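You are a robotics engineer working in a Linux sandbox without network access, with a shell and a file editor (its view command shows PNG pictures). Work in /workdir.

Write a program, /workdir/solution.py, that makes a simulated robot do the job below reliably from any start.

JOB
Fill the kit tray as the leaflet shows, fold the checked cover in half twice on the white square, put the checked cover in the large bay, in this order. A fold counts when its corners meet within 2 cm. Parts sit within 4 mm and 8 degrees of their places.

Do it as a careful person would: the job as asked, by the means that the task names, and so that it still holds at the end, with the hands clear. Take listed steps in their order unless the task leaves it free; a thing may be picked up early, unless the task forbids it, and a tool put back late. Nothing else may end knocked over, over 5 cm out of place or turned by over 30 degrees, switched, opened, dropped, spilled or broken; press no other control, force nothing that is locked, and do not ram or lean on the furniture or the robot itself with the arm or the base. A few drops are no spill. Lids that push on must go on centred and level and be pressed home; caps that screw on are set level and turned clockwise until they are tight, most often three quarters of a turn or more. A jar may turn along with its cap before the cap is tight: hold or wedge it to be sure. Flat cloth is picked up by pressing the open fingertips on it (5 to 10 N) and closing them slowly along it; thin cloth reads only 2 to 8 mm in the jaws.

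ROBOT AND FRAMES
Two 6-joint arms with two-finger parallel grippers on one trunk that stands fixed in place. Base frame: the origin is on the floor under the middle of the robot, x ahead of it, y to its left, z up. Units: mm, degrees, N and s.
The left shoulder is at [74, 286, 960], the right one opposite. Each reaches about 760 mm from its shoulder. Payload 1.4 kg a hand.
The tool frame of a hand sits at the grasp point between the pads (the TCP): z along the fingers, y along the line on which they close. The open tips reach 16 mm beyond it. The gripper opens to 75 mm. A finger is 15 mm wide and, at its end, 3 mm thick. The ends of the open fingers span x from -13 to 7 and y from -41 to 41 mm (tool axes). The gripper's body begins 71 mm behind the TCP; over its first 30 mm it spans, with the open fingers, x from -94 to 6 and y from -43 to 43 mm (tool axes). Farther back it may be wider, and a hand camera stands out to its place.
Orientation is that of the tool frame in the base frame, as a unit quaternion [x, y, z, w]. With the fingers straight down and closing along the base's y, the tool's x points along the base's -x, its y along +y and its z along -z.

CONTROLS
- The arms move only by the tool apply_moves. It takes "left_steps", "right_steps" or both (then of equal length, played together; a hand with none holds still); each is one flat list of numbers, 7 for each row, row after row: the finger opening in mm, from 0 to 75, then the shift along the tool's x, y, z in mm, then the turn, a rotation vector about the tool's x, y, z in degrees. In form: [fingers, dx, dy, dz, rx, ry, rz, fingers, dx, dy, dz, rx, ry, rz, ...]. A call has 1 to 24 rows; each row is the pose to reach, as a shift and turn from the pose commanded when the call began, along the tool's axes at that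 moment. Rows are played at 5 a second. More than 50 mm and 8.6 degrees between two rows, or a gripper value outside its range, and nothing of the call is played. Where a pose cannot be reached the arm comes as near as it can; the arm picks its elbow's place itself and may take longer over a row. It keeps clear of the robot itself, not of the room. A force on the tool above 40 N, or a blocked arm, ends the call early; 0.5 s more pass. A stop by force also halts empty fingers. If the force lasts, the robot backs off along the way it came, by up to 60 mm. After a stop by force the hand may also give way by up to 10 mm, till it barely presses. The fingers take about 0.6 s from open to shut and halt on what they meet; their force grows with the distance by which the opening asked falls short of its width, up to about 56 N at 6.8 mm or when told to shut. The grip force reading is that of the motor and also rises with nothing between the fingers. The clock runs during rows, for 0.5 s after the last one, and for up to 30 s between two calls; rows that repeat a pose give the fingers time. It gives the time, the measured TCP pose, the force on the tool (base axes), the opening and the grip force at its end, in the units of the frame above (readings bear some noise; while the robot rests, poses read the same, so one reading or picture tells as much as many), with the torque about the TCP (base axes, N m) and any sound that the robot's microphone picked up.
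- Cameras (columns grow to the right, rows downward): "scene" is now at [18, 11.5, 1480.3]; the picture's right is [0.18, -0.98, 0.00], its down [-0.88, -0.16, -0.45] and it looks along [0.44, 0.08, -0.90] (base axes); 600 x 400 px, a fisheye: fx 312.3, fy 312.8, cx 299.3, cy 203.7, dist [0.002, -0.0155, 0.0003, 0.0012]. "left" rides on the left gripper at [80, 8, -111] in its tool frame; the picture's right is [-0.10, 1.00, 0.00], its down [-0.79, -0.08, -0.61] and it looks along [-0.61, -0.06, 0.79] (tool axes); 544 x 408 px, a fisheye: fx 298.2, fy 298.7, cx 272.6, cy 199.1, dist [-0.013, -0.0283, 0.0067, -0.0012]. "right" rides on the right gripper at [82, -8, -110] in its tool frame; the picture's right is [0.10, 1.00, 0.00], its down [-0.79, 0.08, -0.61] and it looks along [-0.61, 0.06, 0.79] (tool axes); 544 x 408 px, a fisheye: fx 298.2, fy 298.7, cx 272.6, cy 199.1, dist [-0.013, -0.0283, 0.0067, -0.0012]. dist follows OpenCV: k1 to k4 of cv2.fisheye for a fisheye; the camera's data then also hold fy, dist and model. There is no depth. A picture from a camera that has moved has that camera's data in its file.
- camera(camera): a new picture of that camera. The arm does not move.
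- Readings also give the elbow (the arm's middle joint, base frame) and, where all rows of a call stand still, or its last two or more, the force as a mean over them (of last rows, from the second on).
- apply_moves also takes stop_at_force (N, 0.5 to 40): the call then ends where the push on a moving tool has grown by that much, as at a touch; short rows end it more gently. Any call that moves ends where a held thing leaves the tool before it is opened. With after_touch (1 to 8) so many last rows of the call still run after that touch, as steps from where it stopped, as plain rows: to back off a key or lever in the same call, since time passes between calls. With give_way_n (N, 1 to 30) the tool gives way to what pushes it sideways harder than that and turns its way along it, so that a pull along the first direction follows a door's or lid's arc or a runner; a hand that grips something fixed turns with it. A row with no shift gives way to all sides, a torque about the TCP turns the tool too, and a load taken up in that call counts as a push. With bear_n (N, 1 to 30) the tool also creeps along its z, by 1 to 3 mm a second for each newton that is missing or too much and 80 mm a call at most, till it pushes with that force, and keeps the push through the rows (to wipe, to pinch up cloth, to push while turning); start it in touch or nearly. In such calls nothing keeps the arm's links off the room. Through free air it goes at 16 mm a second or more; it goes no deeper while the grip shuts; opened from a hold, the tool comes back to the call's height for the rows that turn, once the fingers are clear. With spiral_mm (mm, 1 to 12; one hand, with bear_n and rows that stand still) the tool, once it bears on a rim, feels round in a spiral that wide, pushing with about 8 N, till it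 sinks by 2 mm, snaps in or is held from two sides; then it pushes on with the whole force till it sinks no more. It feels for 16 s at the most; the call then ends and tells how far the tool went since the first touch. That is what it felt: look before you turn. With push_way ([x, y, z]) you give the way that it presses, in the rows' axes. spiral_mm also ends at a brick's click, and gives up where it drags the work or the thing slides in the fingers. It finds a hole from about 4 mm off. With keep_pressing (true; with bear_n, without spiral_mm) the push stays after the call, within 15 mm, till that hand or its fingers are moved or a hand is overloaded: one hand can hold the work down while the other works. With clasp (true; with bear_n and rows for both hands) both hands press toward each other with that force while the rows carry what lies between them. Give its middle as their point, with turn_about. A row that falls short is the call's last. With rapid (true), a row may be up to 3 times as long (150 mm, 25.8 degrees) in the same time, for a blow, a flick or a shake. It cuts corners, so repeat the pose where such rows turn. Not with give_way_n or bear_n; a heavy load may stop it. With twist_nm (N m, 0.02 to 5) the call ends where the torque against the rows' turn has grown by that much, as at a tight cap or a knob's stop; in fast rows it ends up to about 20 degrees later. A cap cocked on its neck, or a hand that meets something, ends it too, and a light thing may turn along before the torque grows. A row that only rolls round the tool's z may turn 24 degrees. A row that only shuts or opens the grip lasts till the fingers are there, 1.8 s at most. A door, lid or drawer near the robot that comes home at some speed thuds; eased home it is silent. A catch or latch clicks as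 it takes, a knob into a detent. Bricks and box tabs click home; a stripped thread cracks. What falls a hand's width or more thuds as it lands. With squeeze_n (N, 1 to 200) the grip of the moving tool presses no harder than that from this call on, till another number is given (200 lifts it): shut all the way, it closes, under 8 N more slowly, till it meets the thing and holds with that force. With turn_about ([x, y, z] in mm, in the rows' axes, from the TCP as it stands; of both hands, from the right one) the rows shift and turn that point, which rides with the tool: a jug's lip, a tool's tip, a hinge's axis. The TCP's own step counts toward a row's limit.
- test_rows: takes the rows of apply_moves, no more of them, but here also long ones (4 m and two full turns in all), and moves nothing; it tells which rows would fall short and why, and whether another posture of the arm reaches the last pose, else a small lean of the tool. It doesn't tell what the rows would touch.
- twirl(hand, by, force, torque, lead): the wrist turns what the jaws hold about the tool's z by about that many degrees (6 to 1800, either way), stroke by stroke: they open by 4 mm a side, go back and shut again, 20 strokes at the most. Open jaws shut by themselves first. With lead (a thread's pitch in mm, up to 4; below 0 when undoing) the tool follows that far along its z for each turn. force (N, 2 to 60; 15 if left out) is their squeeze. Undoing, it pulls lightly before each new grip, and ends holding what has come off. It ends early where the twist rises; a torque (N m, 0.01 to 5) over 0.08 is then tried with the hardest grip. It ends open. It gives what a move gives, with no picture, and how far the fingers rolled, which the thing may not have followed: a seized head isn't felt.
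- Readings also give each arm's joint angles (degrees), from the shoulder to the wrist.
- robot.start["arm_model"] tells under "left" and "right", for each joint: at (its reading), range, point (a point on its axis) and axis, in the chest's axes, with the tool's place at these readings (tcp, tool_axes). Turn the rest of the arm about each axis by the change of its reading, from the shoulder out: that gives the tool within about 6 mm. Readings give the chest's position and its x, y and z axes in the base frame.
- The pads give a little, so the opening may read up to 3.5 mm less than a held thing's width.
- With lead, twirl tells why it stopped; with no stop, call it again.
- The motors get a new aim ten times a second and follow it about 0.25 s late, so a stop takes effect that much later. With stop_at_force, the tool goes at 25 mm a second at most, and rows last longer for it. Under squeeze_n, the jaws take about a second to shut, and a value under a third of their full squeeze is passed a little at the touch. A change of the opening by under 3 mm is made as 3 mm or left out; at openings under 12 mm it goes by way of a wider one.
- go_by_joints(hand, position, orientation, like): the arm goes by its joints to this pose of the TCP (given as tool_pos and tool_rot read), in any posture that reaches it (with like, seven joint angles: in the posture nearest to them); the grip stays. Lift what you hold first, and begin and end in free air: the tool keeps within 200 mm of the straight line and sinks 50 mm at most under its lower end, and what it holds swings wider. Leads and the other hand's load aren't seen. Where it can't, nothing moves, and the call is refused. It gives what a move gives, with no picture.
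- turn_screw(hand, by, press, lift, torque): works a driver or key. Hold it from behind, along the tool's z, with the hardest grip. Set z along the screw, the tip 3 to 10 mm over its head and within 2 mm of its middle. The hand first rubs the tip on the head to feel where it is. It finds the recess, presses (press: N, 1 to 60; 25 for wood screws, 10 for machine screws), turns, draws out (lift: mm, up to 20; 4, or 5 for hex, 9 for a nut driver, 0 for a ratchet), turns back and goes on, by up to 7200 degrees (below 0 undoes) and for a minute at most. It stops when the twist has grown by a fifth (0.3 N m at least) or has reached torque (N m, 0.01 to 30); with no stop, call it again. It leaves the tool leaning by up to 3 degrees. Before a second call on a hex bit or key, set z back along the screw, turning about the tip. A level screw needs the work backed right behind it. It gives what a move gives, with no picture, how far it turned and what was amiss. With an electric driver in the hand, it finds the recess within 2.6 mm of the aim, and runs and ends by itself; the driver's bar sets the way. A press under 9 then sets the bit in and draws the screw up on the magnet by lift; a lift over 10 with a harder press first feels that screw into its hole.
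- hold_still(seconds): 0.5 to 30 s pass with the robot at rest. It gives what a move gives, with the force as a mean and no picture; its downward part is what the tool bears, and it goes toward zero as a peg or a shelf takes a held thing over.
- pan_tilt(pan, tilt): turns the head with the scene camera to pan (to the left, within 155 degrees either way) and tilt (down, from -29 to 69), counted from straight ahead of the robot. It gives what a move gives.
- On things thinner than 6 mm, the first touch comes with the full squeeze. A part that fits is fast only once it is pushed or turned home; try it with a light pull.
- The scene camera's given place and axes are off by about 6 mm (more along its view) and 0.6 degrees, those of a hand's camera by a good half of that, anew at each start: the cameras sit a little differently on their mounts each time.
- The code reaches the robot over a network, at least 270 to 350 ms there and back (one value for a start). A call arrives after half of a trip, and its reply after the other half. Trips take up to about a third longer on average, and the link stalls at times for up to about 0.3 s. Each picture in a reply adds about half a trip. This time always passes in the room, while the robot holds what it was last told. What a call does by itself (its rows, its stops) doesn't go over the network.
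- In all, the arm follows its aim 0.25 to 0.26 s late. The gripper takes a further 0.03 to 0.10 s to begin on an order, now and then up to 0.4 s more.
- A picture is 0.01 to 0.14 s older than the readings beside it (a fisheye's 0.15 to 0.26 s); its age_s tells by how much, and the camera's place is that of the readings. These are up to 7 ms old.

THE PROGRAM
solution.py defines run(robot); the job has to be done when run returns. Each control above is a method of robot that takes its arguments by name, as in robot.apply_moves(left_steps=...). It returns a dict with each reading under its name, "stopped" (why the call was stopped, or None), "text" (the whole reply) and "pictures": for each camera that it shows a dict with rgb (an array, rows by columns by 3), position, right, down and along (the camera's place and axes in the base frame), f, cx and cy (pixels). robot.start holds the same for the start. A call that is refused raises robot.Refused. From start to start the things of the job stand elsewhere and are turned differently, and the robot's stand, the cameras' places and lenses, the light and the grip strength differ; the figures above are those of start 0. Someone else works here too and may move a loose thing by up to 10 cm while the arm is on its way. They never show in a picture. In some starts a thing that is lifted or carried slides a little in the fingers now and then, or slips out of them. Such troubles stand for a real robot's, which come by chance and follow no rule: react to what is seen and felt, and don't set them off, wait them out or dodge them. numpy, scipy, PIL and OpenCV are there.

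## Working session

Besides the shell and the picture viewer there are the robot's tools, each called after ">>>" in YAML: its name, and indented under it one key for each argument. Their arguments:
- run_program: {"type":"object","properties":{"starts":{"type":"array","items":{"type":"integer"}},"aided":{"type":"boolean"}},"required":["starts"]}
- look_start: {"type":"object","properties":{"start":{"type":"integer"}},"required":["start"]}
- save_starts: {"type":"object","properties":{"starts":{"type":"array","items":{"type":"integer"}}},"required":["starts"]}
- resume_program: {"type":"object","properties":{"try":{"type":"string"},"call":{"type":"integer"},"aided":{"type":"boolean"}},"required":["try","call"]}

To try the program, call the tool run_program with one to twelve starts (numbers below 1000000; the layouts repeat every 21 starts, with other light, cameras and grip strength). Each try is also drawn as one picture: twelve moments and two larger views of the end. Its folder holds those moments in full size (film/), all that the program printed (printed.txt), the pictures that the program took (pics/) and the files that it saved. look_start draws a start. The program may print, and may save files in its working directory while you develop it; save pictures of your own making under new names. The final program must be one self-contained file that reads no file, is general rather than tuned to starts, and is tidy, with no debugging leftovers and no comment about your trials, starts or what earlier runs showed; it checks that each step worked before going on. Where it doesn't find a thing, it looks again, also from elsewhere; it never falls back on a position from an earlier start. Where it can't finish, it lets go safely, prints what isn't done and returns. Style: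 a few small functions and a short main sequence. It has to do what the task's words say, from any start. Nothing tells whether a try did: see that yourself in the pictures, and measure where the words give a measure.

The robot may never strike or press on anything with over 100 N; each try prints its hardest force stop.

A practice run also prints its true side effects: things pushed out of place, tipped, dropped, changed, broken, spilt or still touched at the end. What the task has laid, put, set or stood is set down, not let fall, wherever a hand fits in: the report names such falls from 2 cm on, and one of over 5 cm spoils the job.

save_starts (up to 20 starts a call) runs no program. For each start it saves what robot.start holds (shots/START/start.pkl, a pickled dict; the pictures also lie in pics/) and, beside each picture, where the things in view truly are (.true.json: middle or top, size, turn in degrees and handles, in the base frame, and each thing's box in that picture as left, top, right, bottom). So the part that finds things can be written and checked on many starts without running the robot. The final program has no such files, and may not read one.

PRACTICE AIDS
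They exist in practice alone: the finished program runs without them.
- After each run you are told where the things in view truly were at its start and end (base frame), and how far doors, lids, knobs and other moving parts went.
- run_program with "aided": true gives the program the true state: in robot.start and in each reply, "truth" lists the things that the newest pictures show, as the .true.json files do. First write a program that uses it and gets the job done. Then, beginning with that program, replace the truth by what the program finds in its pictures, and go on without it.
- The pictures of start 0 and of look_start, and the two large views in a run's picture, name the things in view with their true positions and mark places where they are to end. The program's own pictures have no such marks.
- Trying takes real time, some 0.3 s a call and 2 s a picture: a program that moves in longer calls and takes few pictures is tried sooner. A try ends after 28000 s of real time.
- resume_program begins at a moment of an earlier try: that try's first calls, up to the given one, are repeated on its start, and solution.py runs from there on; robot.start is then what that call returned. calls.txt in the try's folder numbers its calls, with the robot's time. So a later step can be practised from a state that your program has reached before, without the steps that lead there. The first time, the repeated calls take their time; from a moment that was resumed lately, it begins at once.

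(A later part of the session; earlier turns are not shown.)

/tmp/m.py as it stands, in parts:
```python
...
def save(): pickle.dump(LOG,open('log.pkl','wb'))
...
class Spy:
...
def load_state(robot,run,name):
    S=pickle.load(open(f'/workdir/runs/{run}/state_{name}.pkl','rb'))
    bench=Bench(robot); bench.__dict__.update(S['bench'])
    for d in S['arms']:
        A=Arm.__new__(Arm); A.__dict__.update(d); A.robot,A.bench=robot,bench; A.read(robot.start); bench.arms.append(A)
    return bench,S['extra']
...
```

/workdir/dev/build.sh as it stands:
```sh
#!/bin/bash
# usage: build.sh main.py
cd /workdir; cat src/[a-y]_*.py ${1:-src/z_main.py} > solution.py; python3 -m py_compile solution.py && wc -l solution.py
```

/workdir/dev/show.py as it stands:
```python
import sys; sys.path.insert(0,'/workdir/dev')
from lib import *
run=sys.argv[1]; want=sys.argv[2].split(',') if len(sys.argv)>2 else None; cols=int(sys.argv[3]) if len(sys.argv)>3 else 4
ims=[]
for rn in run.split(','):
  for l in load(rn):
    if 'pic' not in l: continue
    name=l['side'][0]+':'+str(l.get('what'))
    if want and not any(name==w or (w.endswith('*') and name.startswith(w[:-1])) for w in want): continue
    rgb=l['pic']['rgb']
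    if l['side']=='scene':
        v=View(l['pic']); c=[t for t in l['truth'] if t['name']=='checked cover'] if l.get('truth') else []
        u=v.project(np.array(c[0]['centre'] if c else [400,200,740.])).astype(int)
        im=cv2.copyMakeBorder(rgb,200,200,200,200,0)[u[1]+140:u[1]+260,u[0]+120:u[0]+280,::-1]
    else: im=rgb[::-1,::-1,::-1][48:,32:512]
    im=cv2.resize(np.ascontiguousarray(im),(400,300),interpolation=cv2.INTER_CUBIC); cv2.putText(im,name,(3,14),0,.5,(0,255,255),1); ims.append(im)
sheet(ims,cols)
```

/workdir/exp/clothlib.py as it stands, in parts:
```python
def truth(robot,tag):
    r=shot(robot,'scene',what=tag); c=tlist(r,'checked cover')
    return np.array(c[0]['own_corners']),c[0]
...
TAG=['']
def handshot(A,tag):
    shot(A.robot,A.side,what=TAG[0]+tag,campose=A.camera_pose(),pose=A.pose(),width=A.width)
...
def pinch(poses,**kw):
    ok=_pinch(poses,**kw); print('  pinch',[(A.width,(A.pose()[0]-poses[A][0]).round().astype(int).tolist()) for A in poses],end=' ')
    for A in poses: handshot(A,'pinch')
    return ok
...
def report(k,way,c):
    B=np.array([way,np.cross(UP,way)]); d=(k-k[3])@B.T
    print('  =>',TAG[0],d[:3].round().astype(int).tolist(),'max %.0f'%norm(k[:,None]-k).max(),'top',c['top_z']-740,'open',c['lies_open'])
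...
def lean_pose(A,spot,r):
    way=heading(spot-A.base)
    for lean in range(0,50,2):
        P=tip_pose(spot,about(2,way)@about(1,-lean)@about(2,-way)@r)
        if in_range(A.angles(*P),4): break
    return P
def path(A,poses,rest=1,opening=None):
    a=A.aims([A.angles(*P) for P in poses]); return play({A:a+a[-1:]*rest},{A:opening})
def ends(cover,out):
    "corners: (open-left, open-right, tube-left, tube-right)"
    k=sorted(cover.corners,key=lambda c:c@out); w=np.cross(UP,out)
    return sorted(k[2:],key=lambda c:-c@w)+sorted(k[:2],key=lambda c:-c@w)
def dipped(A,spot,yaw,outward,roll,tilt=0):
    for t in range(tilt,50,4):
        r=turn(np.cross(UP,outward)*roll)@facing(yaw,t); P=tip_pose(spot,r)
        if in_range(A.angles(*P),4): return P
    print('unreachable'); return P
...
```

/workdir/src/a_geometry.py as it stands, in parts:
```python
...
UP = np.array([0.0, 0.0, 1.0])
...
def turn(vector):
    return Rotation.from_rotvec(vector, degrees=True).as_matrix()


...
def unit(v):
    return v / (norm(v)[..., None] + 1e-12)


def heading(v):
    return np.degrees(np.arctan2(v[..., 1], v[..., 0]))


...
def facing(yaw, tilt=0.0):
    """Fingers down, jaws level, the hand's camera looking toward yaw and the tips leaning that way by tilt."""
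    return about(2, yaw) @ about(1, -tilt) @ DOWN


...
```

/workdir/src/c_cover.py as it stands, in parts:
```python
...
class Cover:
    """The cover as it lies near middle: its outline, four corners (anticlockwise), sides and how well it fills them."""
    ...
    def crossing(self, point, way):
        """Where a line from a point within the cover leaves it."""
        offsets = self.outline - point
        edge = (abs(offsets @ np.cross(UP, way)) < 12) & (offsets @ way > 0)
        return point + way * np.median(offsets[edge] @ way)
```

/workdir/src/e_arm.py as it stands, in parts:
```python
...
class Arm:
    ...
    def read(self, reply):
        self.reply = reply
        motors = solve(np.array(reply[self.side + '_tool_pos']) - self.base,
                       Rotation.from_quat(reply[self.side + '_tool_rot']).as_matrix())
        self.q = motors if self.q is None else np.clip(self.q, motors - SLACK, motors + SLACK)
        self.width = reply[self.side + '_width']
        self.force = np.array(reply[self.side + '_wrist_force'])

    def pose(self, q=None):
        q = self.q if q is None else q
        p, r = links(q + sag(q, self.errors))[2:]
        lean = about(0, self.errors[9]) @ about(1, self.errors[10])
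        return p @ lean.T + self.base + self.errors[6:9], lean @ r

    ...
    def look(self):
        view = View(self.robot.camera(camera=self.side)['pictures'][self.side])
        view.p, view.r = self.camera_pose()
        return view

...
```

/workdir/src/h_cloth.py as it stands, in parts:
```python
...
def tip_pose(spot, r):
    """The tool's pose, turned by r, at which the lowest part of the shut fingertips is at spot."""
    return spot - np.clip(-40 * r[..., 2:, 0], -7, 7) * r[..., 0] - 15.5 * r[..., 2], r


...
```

>>> resume_program:
  try: "022_start1"
  call: 85
  aided: true

```text
start 1: the program ran to its end; ended at 353 s after 57 calls; force stops 0; side effects: none; picture: runs/025_start1/film.png
truly, at the start (base frame, mm): thread spool middle [525.0, -154.0, 768.0], turned -146.0 degrees; thread spool middle [674.0, -300.0, 768.0], turned -95.0 degrees; braid reel middle [589.0, -328.0, 760.0], turned -99.0 degrees; needle tube middle [514.0, -433.0, 769.0], turned -73.0 degrees; button tin middle [587.0, -66.0, 760.0], turned 68.0 degrees; pincushion middle [568.0, -243.0, 763.0], turned 92.0 degrees; checked cover middle [466.0, 197.0, 741.0], its own corners [[303.0, 347.0, 741.0], [316.0, 45.0, 742.0], [620.0, 53.0, 741.0], [606.0, 355.0, 741.0]], 100% lying open; white square top [435.0, 190.0, 740.0], turned -90.0 degrees; large bay top [375.0, -240.0, 745.0], turned -90.0 degrees; kit tray middle [375.0, -175.0, 758.0], turned -90.0 degrees
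truly, at the end (base frame, mm): thread spool middle [525.0, -154.0, 768.0], turned -146.0 degrees; thread spool middle [674.0, -300.0, 768.0], turned -95.0 degrees; braid reel middle [589.0, -328.0, 760.0], turned -99.0 degrees; needle tube middle [514.0, -433.0, 769.0], turned -73.0 degrees; button tin middle [587.0, -66.0, 760.0], turned 68.0 degrees; pincushion middle [568.0, -243.0, 763.0], turned 92.0 degrees; checked cover middle [425.0, 193.0, 743.0], its own corners [[489.0, 343.0, 745.0], [490.0, 49.0, 741.0], [516.0, 69.0, 741.0], [506.0, 318.0, 752.0]], 53% lying open; white square top [435.0, 190.0, 740.0], turned -90.0 degrees; large bay top [375.0, -240.0, 745.0], turned -90.0 degrees
a  pinch [(9.6, [1, -1, 1])] level -0.0 end 3.3
b  pinch [(2.2, [7, -2, 0])] level -1.5 end 2.2
c  pinch [(1.9, [2, -2, 0])] level 0.4 end 1.9
d  pinch [(1.1, [4, 0, -1])] level 0.7 end 0.0
[-17.  25.  -7.] [-26. -20.   0.]
```

```bash
cd /workdir; python3 dev/show.py 025_start1 'l:alift,l:blift,l:clift,l:dlift,l:apinch,l:bpinch,l:cpinch,s:end' 4
```

```text
(no output)
```

View /workdir/m.png

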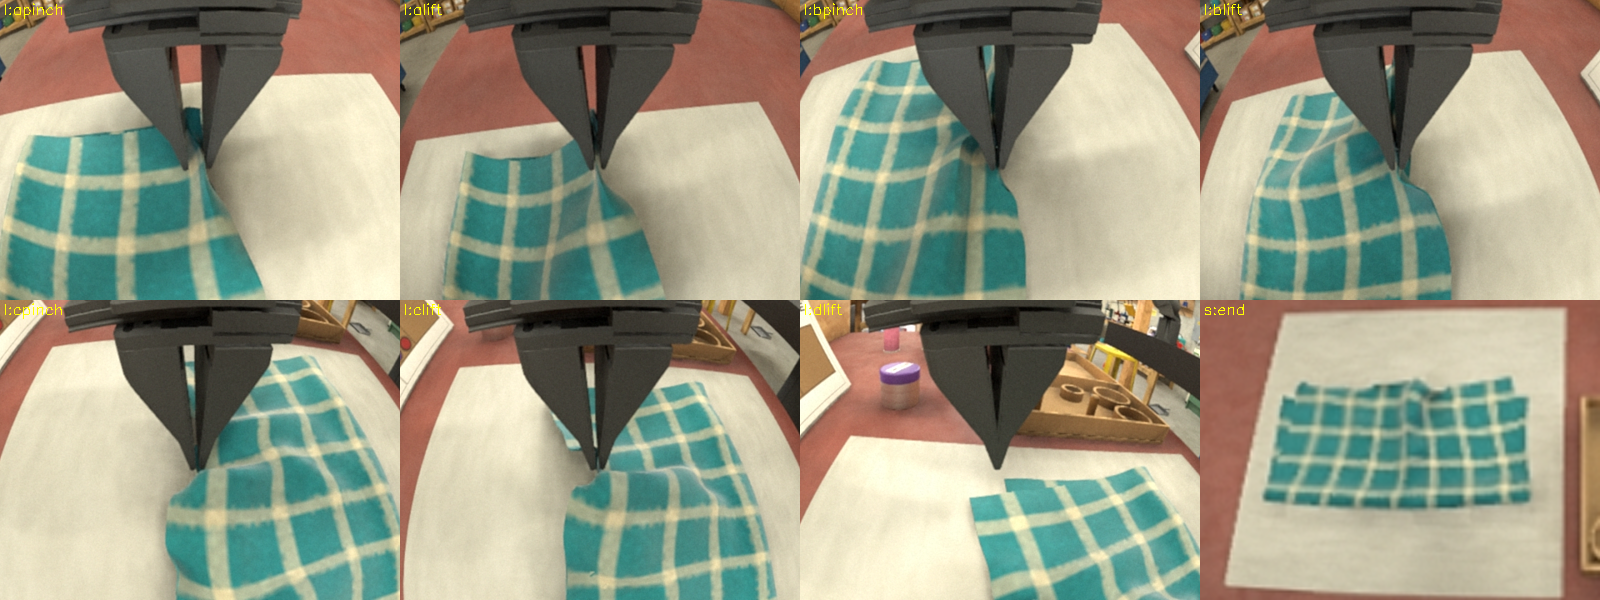

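```bash
cd /workdir; cat > exp/g2.py <<'E'
ARCS=dict(mid=[(0,0),(0.04,25),(0.15,62),(0.3,95),(0.5,110),(0.7,92),(0.85,58),(0.95,28),(1,12)],
 high=[(0,0),(0.02,35),(0.07,68),(0.15,95),(0.3,122),(0.5,133),(0.7,120),(0.85,90),(0.95,50),(1,14)],
 low=[(0,0),(0.04,25),(0.15,50),(0.5,60),(0.85,50),(0.95,28),(1,12)])
VAR=[dict(roll=65),dict(arc='high',d=75,roll=30),dict(kind=2,w=50),dict(w=60,roll=65),dict(arc='low',roll=65)]
def run(robot):
  try:
    V=dict(kind=1,d=70,w=40,roll=0,arc='mid',by=.35,short=25); n=variant(); V.update(VAR[n]); print(VAR[n],end='')
    robot=Spy(robot); bench,ex=load_state(robot,'022_start1','strip'); L,R=bench.arms; X=np.array([1.,0,0]); Y=np.array([0,1.,0])
    cover=Cover(bench.look(),bench.square); ol,o_r,tl,tr=ends(cover,X); way=unit(ol-o_r); inn=np.cross(way,UP); inn*=-np.sign(inn@X)
    edge=cover.crossing(o_r+V['d']*inn+40*way,-way); yaw=heading(inn)+180; e=ol+V['d']*inn-V['short']*way; TAG[0]='2'
    if V['kind']==1:
        g=edge+(V['w']/2-6)*way; pinch({L:dipped(L,g+UP,yaw,-way,2)},opening=V['w'])
        rot=lambda t: turn(np.cross(UP,way)*V['roll']*min(1,t/V['by']))@facing(yaw)
    else:
        g=edge+12*way; pinch({L:tip_pose(g,facing(yaw-90,-24))},opening=V['w'])
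        rot=lambda t: facing(yaw-90,-24+74*min(1,t/.7))
    prof=np.array(ARCS[V['arc']]); P=lambda t: lean_pose(L,g+(e-g)*t+UP*np.interp(t,*prof.T),rot(t))
    for a,b,tag in((0,.3,'a'),(.3,.6,'b'),(.6,1,'c')):
        path(L,[P(t) for t in np.linspace(a,b,13)[1:]]); handshot(L,tag)
    p,r=L.pose(); path(L,[(p+UP*h+way*s,r) for h,s in((0,0),(2,4),(5,10),(10,20),(25,35),(50,40),(90,40))],opening=[L.width+6,L.width+14,L.width+20])
    bench.look(); k,c=truth(robot,'2done'); k=k[[1,0,3,2]]; report(k,way,c)
  finally: save()
E
cat >> exp/clothlib.py <<'E'
def variant():
    import os
    n=int(open('/tmp/variant').read()) if os.path.exists('/tmp/variant') else 0
    open('/tmp/variant','w').write(str(n+1)); return n
E
rm -f /tmp/variant; cat exp/common.py exp/clothlib.py exp/g2.py > /tmp/m.py; dev/build.sh /tmp/m.py
```

```text
1108 solution.py
```

>>> resume_program:
  try: "022_start1"
  call: 85
  aided: true

```text
start 1: the program ran to its end; ended at 264 s after 21 calls; force stops 0; side effects: none; picture: runs/026_start1/film.png
truly, at the start (base frame, mm): thread spool middle [525.0, -154.0, 768.0], turned -146.0 degrees; thread spool middle [674.0, -300.0, 768.0], turned -95.0 degrees; braid reel middle [589.0, -328.0, 760.0], turned -99.0 degrees; needle tube middle [514.0, -433.0, 769.0], turned -73.0 degrees; button tin middle [587.0, -66.0, 760.0], turned 68.0 degrees; pincushion middle [568.0, -243.0, 763.0], turned 92.0 degrees; checked cover middle [466.0, 197.0, 741.0], its own corners [[303.0, 347.0, 741.0], [316.0, 45.0, 742.0], [620.0, 53.0, 741.0], [606.0, 355.0, 741.0]], 100% lying open; white square top [435.0, 190.0, 740.0], turned -90.0 degrees; large bay top [375.0, -240.0, 745.0], turned -90.0 degrees; kit tray middle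 [375.0, -175.0, 758.0], turned -90.0 degrees
truly, at the end (base frame, mm): thread spool middle [525.0, -154.0, 768.0], turned -146.0 degrees; thread spool middle [674.0, -300.0, 768.0], turned -95.0 degrees; braid reel middle [589.0, -328.0, 760.0], turned -99.0 degrees; needle tube middle [514.0, -433.0, 769.0], turned -73.0 degrees; button tin middle [587.0, -66.0, 760.0], turned 68.0 degrees; pincushion middle [568.0, -243.0, 763.0], turned 92.0 degrees; checked cover middle [386.0, 260.0, 747.0], its own corners [[449.0, 330.0, 741.0], [462.0, 332.0, 750.0], [455.0, 346.0, 753.0], [451.0, 319.0, 743.0]], 27% lying open; white square top [435.0, 190.0, 740.0], turned -90.0 degrees; large bay top [375.0, -240.0, 745.0], turned -90.0 degrees; fabric roll middle [380.0, 955.0, 775.0], turned -90.0 degrees
{'roll': 65}## 8 <module>>run>pinch>pinch>play stopped in row 4 (left hand): the held thing left the tool; the commanded pose is now the  []
  pinch [(4.1, [-2, 4, 0])] ## 17 _run_code><module>>run>path>play  ['left hand out of reach, approached as far as the arm can: row 5 (row 5: joint 4 at its end (1 is at the shoulder); short by 13.0 mm and 1.0 degrees)']
  => 2 [[-14, -7], [-16, 6], [-27, 5]] max 29 top 28.0 open 0.27
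```

```bash
cat /tmp/variant
```

```text
1
```

```bash
cd /workdir; ls; ls src exp dev runs | head -150; wc -l src/*.py exp/*.py dev/*
```

```text
__pycache__
bak
dev
exp
m.png
m2.png
pics
runs
shots
solution.py
src
start0
tools_show.py
dev:
base0.py
build.sh
cam0.py
fing.pkl
fit0.py
fits12.pkl
kin_probe.py
layouts.py
lib.py
mont.py
plot.py
show.py
t1.py
t10.py
t11.py
t12.py
t13.py
t14.py
t15.py
t16.py
t17.py
t2.py
t20.py
t21.py
t22.py
t23.py
t24.py
t25.py
t26.py
t27.py
t28.py
t29.py
t3.py
t4.py
t5.py
t6.py
t7.py
t8.py
t9.py
trayviews.pkl
trayviews2.pkl

exp:
cloth1.py
cloth2.py
cloth3.py
cloth4.py
cloth5.py
clothlib.py
collect.py
common.py
g1.py
g2.py
probe.py

runs:
002_start1
003_start2
004_start1
004_start24
004_start3
004_start47
005_start3
006_start3
006_start45
007_start1
008_start7
008_start9
009_start4
010_start3
011_start11
011_start12
011_start4
011_start5
012_start12
012_start4
012_start5
013_start0
013_start11
013_start2
014_start0
014_start10
014_start11
014_start16
014_start2
014_start5
015_start4
016_start1
016_start10
016_start4
017_start1
017_start6
018_start1
018_start6
019_start0
019_start1
020_start0
020_start1
021_start0
021_start14
021_start16
021_start2
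022_start1
022_start9
023_start1
024_start1
025_start1
026_start1

src:
a_geometry.py
b_vision.py
c_cover.py
d_bench.py
e_arm.py
f_calibrate.py
h_cloth.py
      107 src/a_geometry.py
      300 src/b_vision.py
       46 src/c_cover.py
       59 src/d_bench.py
      223 src/e_arm.py
       63 src/f_calibrate.py
      177 src/h_cloth.py
       62 exp/cloth1.py
       38 exp/cloth2.py
       17 exp/cloth3.py
       16 exp/cloth4.py
       15 exp/cloth5.py
       66 exp/clothlib.py
       19 exp/collect.py
       45 exp/common.py
        8 exp/g1.py
       22 exp/g2.py
       14 exp/probe.py
       71 dev/base0.py
        3 dev/build.sh
       24 dev/cam0.py
   253542 dev/fing.pkl
       64 dev/fit0.py
     2648 dev/fits12.pkl
       16 dev/kin_probe.py
        7 dev/layouts.py
       28 dev/lib.py
       15 dev/mont.py
       22 dev/plot.py
       17 dev/show.py
       18 dev/t1.py
       32 dev/t10.py
       15 dev/t11.py
       46 dev/t12.py
        8 dev/t13.py
       12 dev/t14.py
       17 dev/t15.py
       22 dev/t16.py
       22 dev/t17.py
       14 dev/t2.py
       27 dev/t20.py
       13 dev/t21.py
       13 dev/t22.py
       28 dev/t23.py
       19 dev/t24.py
       17 dev/t25.py
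       12 dev/t26.py
       18 dev/t27.py
       21 dev/t28.py
       18 dev/t29.py
       44 dev/t3.py
       21 dev/t4.py
       17 dev/t5.py
       11 dev/t6.py
       45 dev/t7.py
       13 dev/t8.py
       17 dev/t9.py
    12494 dev/trayviews.pkl
    12549 dev/trayviews2.pkl
   283357 total
```

```bash
cd /workdir; cat src/a_geometry.py src/e_arm.py
```

```text
"""Fill the kit tray, fold the checked cover twice and lay it in the large bay."""
from functools import lru_cache
from itertools import product

import cv2
import numpy as np
from scipy import ndimage
from scipy.optimize import least_squares
from scipy.spatial.distance import cdist
from scipy.spatial.transform import Rotation

TABLE = 740.0
UP = np.array([0.0, 0.0, 1.0])


class Trouble(Exception):
    """A step did not work out."""


# ---------------------------------------------------------------- geometry

def turn(vector):
    return Rotation.from_rotvec(vector, degrees=True).as_matrix()


def turn_of(matrix):
    return Rotation.from_matrix(matrix).as_rotvec(degrees=True)


def about(axis, degrees):
    c, s = np.cos(np.radians(degrees)), np.sin(np.radians(degrees))
    i, j = (axis + 1) % 3, (axis + 2) % 3
    m = np.zeros(np.shape(c) + (3, 3))
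    m[..., axis, axis], m[..., i, i], m[..., i, j], m[..., j, i], m[..., j, j] = 1, c, -s, s, c
    return m


def dot(a, b):
    return (a * b).sum(-1)


def norm(v):
    return np.linalg.norm(v, axis=-1)


def unit(v):
    return v / (norm(v)[..., None] + 1e-12)


def heading(v):
    return np.degrees(np.arctan2(v[..., 1], v[..., 0]))


def wrap(degrees):
    return (degrees + 180) % 360 - 180


def at(xy, height=0.0):
    """The point that lies so high over the table at xy."""
    return np.array([xy[0], xy[1], TABLE + height])


DOWN = np.diag([-1.0, 1.0, -1.0])


def facing(yaw, tilt=0.0):
    """Fingers down, jaws level, the hand's camera looking toward yaw and the tips leaning that way by tilt."""
    return about(2, yaw) @ about(1, -tilt) @ DOWN


# ---------------------------------------------------------------- kinematics

SHOULDER = {'left': np.array([60.0, 300.0, 960.0]), 'right': np.array([60.0, -300.0, 960.0])}
WRIST = np.array([44.0, 0.0, 166.3])
UPPER_ARM, FOREARM = 264.0, np.array([245.0, 0.0, 60.0])
LOWEST = np.array([-115.0, -60.0, 20.0, -85.0, -85.0, -114.0])
HIGHEST = np.array([115.0, 114.0, 165.0, 85.0, 85.0, 114.0])


def links(q):
    """Elbow, wrist and TCP from the shoulder, and the tool's axes, at the joint angles q (or at many such)."""
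    yaw, lift, bend, pitch, side, roll = np.moveaxis(q, -1, 0)
    r = about(2, yaw)
    elbow = 20 * r[..., 0] + (r @ about(1, lift))[..., 2] * UPPER_ARM
    wrist = elbow + r @ about(1, lift + bend - 90) @ FOREARM
    r = r @ about(1, lift + bend + pitch - 180)
    tool = r @ about(0, side) @ about(2, roll) @ DOWN
    return elbow, wrist, wrist - 74 * r[..., 2] + tool @ WRIST, tool


def solve(p, r):
    """The joint angles that put the TCP at p from the shoulder; a straight arm where it is too far."""
    w = p - r @ WRIST
    yaw = heading(w)
    m = about(2, -yaw) @ r @ DOWN
    pitch, side, roll = np.degrees([np.arctan2(m[..., 0, 2], m[..., 2, 2]), -np.arcsin(np.clip(m[..., 1, 2], -1, 1)),
                                    np.arctan2(m[..., 1, 0], m[..., 1, 1])])
    out, up = norm(w[..., :2]) - 20 + 74 * np.sin(np.radians(pitch)), w[..., 2] + 74 * np.cos(np.radians(pitch))
    fore = norm(FOREARM)
    bend = np.arccos(np.clip((out ** 2 + up ** 2 - UPPER_ARM ** 2 - fore ** 2) / (2 * UPPER_ARM * fore), -1, 1))
    lift = np.degrees(np.arctan2(out, up) - np.arctan2(fore * np.sin(bend), UPPER_ARM + fore * np.cos(bend)))
    elbow = np.degrees(bend + np.arctan2(FOREARM[2], FOREARM[0]))
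    return np.stack([yaw, lift, elbow, pitch + 180 - lift - elbow, side, roll], -1)


def in_range(q, margin=0.0):
    return ((q > LOWEST + margin) & (q < HIGHEST - margin)).all(-1)


# ---------------------------------------------------------------- the arms

SLACK = np.array([0.145, 0.055, 0.015, 0.03, 0.06, 0.05])
STIFFNESS = np.array([1.25, 1.25, 1.25, 0.18, 0.18, 0.18])  # N m per degree
# Joint offsets, shoulder shift, shoulder lean, sag and the camera's turn on its mount: as is usual, and how unsure.
USUAL_ERRORS = np.array([0] * 9 + [-0.1, -0.9] + [0.6] * 4 + [0] * 3, float)
ERROR_SPREAD = np.array([1, 1, 1, 3.5, 3.5, 3.5] + [15, 12, 5] + [0.35, 0.5] + [0.2] * 4 + [0.3] * 3)


def sag(q, errors):
    """How far each link truly stands from its motor's angle."""
    elbow, wrist, p, r = links(q)
    out = unit(wrist * [1, 1, 0])
    hand = p + r @ [-44, 0, -90]
    pitched = about(2, q[..., 0]) @ about(1, q[..., 1:4].sum(-1) - 180)
    arm = hand - wrist + 74 * pitched[..., 2]
    load = np.zeros(q.shape)
    load[..., 1] = dot(0.25 * elbow + 0.4 * wrist + 0.35 * hand, out) / 400
    load[..., 2] = dot(0.55 * wrist + 0.45 * hand - elbow, out) / 300
    load[..., 3] = dot(hand - wrist, out) / 100
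    load[..., 4] = (arm[..., 0] * pitched[..., 1, 0] - arm[..., 1] * pitched[..., 0, 0]) / 100
    return errors[:6] + load * [0, *errors[11:15], 0]


def strain(q, force):
    """How far beyond q the soft joints have to be aimed for the fingertips to push with this force."""
    _, _, p, r = links(q + np.degrees(0.001) * np.eye(7, 6))
    tips = p + 15 * r[..., 2]
    return (tips[:6] - tips[6]) @ force / STIFFNESS


class Arm:
    """One arm. q holds its joint angles as read; poses are true ones, by the calibration in errors and mount."""

    def __init__(self, robot, side, bench):
        self.robot, self.side, self.bench, self.base = robot, side, bench, SHOULDER[side]
        bench.arms.append(self)
        self.load = np.zeros((0, 4))
        self.errors = USUAL_ERRORS.copy()
        self.lag = np.zeros((2, 6))
        self.opening, self.q = 75.0, None
        self.read(robot.start)
        self.sent = p, r = links(self.q)[2:]
        view = View(robot.start['pictures'][side])
        self.mount = (view.p - self.base - p) @ r, r.T @ view.r

    def read(self, reply):
        self.reply = reply
        motors = solve(np.array(reply[self.side + '_tool_pos']) - self.base,
                       Rotation.from_quat(reply[self.side + '_tool_rot']).as_matrix())
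        self.q = motors if self.q is None else np.clip(self.q, motors - SLACK, motors + SLACK)
        self.width = reply[self.side + '_width']
        self.force = np.array(reply[self.side + '_wrist_force'])

    def pose(self, q=None):
        q = self.q if q is None else q
        p, r = links(q + sag(q, self.errors))[2:]
        lean = about(0, self.errors[9]) @ about(1, self.errors[10])
        return p @ lean.T + self.base + self.errors[6:9], lean @ r

    def angles(self, p, r):
        lean = about(0, self.errors[9]) @ about(1, self.errors[10])
        true = solve((p - self.base - self.errors[6:9]) @ lean, lean.T @ r)
        return true - sag(true - sag(true, self.errors), self.errors)

    def camera_pose(self, q=None):
        p, r = self.pose(q)
        return p + r @ self.mount[0], r @ turn(self.errors[15:]) @ self.mount[1]

    def look(self):
        view = View(self.robot.camera(camera=self.side)['pictures'][self.side])
        view.p, view.r = self.camera_pose()
        return view

    def line(self, p, r, step=40.0, count=None):
        p0, r0 = self.pose()
        spin = turn_of(r0.T @ r)
        n = count or int(max(1, np.ceil(norm(p - p0) / step), np.ceil(norm(spin) / 6)))
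        return [(p0 + (p - p0) * k / n, r0 @ turn(spin * k / n)) for k in range(1, n + 1)]

    def friction(self, q, way):
        """How far ahead of q each joint has to be aimed to move that way."""
        reach = norm(links(q)[2][:2])
        half = np.array([0.4, 0.42 + 0.00225 * reach, 0.87, 0.82, 0.82, 0.79])
        learnt = np.where(way > 0, self.lag[0], np.where(way < 0, self.lag[1], self.lag.mean(0)))
        return way * (half + SLACK) - [0, 0.15, 0.25, 0, 0, 0] + learnt

    def aims(self, path):
        """The joint angles to command so that the joints, which stick, follow the path."""
        held, ways = self.q, []
        for q in path:
            ways.append(np.sign(q - held) * (abs(q - held) > 0.12))
            held = np.where(ways[-1] != 0, q, held)
        for order in (1, -1):
            last = np.zeros(6)
            for way in ways[::order]:
                last = way[:] = np.where(way != 0, way, last)
        self.way = ways[-1]
        return [q + self.friction(q, way) for q, way in zip(path, ways)]

    def follow(self, path, opening=None, rest=1, learn=True, **options):
        aims = self.aims(path)
        play({self: aims + aims[-1:] * rest}, {self: opening}, **options)
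        if learn:
            miss = np.clip(path[-1] - self.q, -0.8, 0.8)
            self.lag[0] += 0.4 * miss * (self.way > 0)
            self.lag[1] += 0.4 * miss * (self.way < 0)

    def move(self, p, r, step=40.0, **options):
        self.follow([self.angles(*pose) for pose in self.line(p, r, step)], **options)

    def balls(self, q, opening=75.0, true=True):
        """Balls that cover hand and forearm: where they truly are, or where the robot's controller takes them to be."""
        elbow, wrist, p, r = links(q)
        p, r = self.pose(q) if true else (p + self.base, r)
        hand = hand_balls(opening)
        forearm = [(*(self.base + wrist + (elbow - wrist) * k), 45) for k in (0, 0.25, 0.5, 0.75)]
        return np.concatenate([np.column_stack([hand[:, :3] @ r.T + p, hand[:, 3]]), forearm])

    def room(self, q, opening=None, but=None):
        """How far the arm, with its load, stays from the things on the table at the joint angles q."""
        p, r = self.pose(q)
        load = np.column_stack([self.load[:, :3] @ r.T + p, self.load[:, 3]])
        balls = self.balls(q, self.opening if opening is None else opening)
        return self.bench.clearance(np.concatenate([balls, load]), but)

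    def apart(self, q):
        """How far the arm stays from the other one at the joint angles q."""
        return min(gap_between(self.balls(q), arm.balls(arm.q)) for arm in self.bench.arms if arm is not self)

    def reaches(self, q, margin=3.0):
        """Whether the joints can take these angles, clear of the robot's own body."""
        if not in_range(q, margin):
            return False
        x, y, z, radii = self.balls(q, true=False).T
        ledge, shoulder = np.max([x - 172, z - 862, abs(y) - 465], 0), np.hypot(x - 60, abs(y) - 300) - 60
        return bool((np.minimum(ledge, shoulder) > radii).all())

    def raised(self, q):
        """The same hand, higher up and not far out."""
        p, r = self.pose(q)
        out = (p - self.base) * [1, 1, 0]
        p = self.base + unit(out) * np.clip(norm(out), 300, 400) + UP * (max(p[2], TABLE + 190) - self.base[2])
        return np.clip(self.angles(p, r), LOWEST + 5, HIGHEST - 5)

    def travel(self, q, rest=1, **options):
        """Go to the joint angles q by the shortest of some ways that keeps clear of the things on the table."""
        up, over = self.raised(self.q), self.raised(q)

        def room(x):
            return min(self.room(x), self.apart(x))
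        wanted = min(30, room(self.q) - 2, room(q) - 2)
        ways = []
        for stops in ([q], [over, q], [up, q], [up, over, q]):
            path = [self.q]
            for stop in stops:
                path += list(np.linspace(path[-1], stop, int(abs(stop - path[-1]).max() / 4) + 2)[1:])
            ways.append((min(room(x) - 20 * (not self.reaches(x, -3)) for x in path[1:]), path[1:]))
            if ways[-1][0] >= wanted:
                break
        self.follow(max(ways, key=lambda way: way[0])[1], rest=rest, **options)

    def park(self):
        side = np.sign(self.base[1])
        q = self.angles(np.array([240, 610 * side, 990]), facing(50 * side, 12))
        if abs(q - self.q).max() > 4:
            self.travel(q)

    def settle(self, p, r, within=0.8, tries=4, **options):
        """Move to the pose, and again while the joints stick too far from it."""
        for _ in range(tries):
            self.move(p, r, rest=2, **options)
            if norm(self.pose()[0] - p) < within or self.reply['stopped']:
                break

    def reset_aim(self):
        """Command the pose that the arm is in, so that it is known again what the next rows count from."""
        self.sent = p, r = links(self.q)[2:]
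        try:
            self.read(self.robot.go_by_joints(hand=self.side, position=(p + self.base).tolist(),
                                              orientation=Rotation.from_matrix(r).as_quat().tolist(),
                                              like=list(self.reply[self.side + '_joint angles'])))
        except self.robot.Refused:
            pass


def play(aims, openings, **options):
    """Send the arms' aims, of equal count, as rows; steps that are too long for a row are divided."""
    arms = list(aims)
    rows = {arm: [] for arm in arms}
    last = {arm: arm.sent for arm in arms}
    for k in range(len(aims[arms[0]])):
        goal = {arm: links(aims[arm][k])[2:] for arm in arms}
        spin = {arm: turn_of(last[arm][1].T @ goal[arm][1]) for arm in arms}
        n = int(max(max(norm(goal[arm][0] - last[arm][0]) / 49, norm(spin[arm]) / 8.4) for arm in arms)) + 1
        for arm in arms:
            opening = openings.get(arm)
            if opening is not None:
                arm.opening = float(opening[min(k, len(opening) - 1)] if np.ndim(opening) else opening)
            p, r = last[arm]
            rows[arm] += [(p + (goal[arm][0] - p) * i / n, r @ turn(spin[arm] * i / n), arm.opening)
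                          for i in range(1, n + 1)]
        last = goal
    for first in range(0, len(rows[arms[0]]), 24):
        steps = {}
        for arm in arms:
            p0, r0 = arm.sent
            chunk = rows[arm][first:first + 24]
            steps[arm.side + '_steps'] = [float(x) for p, r, opening in chunk
                                          for x in (opening, *(p - p0) @ r0, *turn_of(r0.T @ r))]
            arm.sent = chunk[-1][:2]
        reply = arms[0].robot.apply_moves(**steps, **options)
        for arm in arms:
            arm.read(reply)
            if reply['stopped']:
                arm.sent = links(arm.q)[2:]
            elif arm.side + ' hand out of reach' in reply['text']:
                arm.reset_aim()
        if reply['stopped']:
            break
    return reply
```

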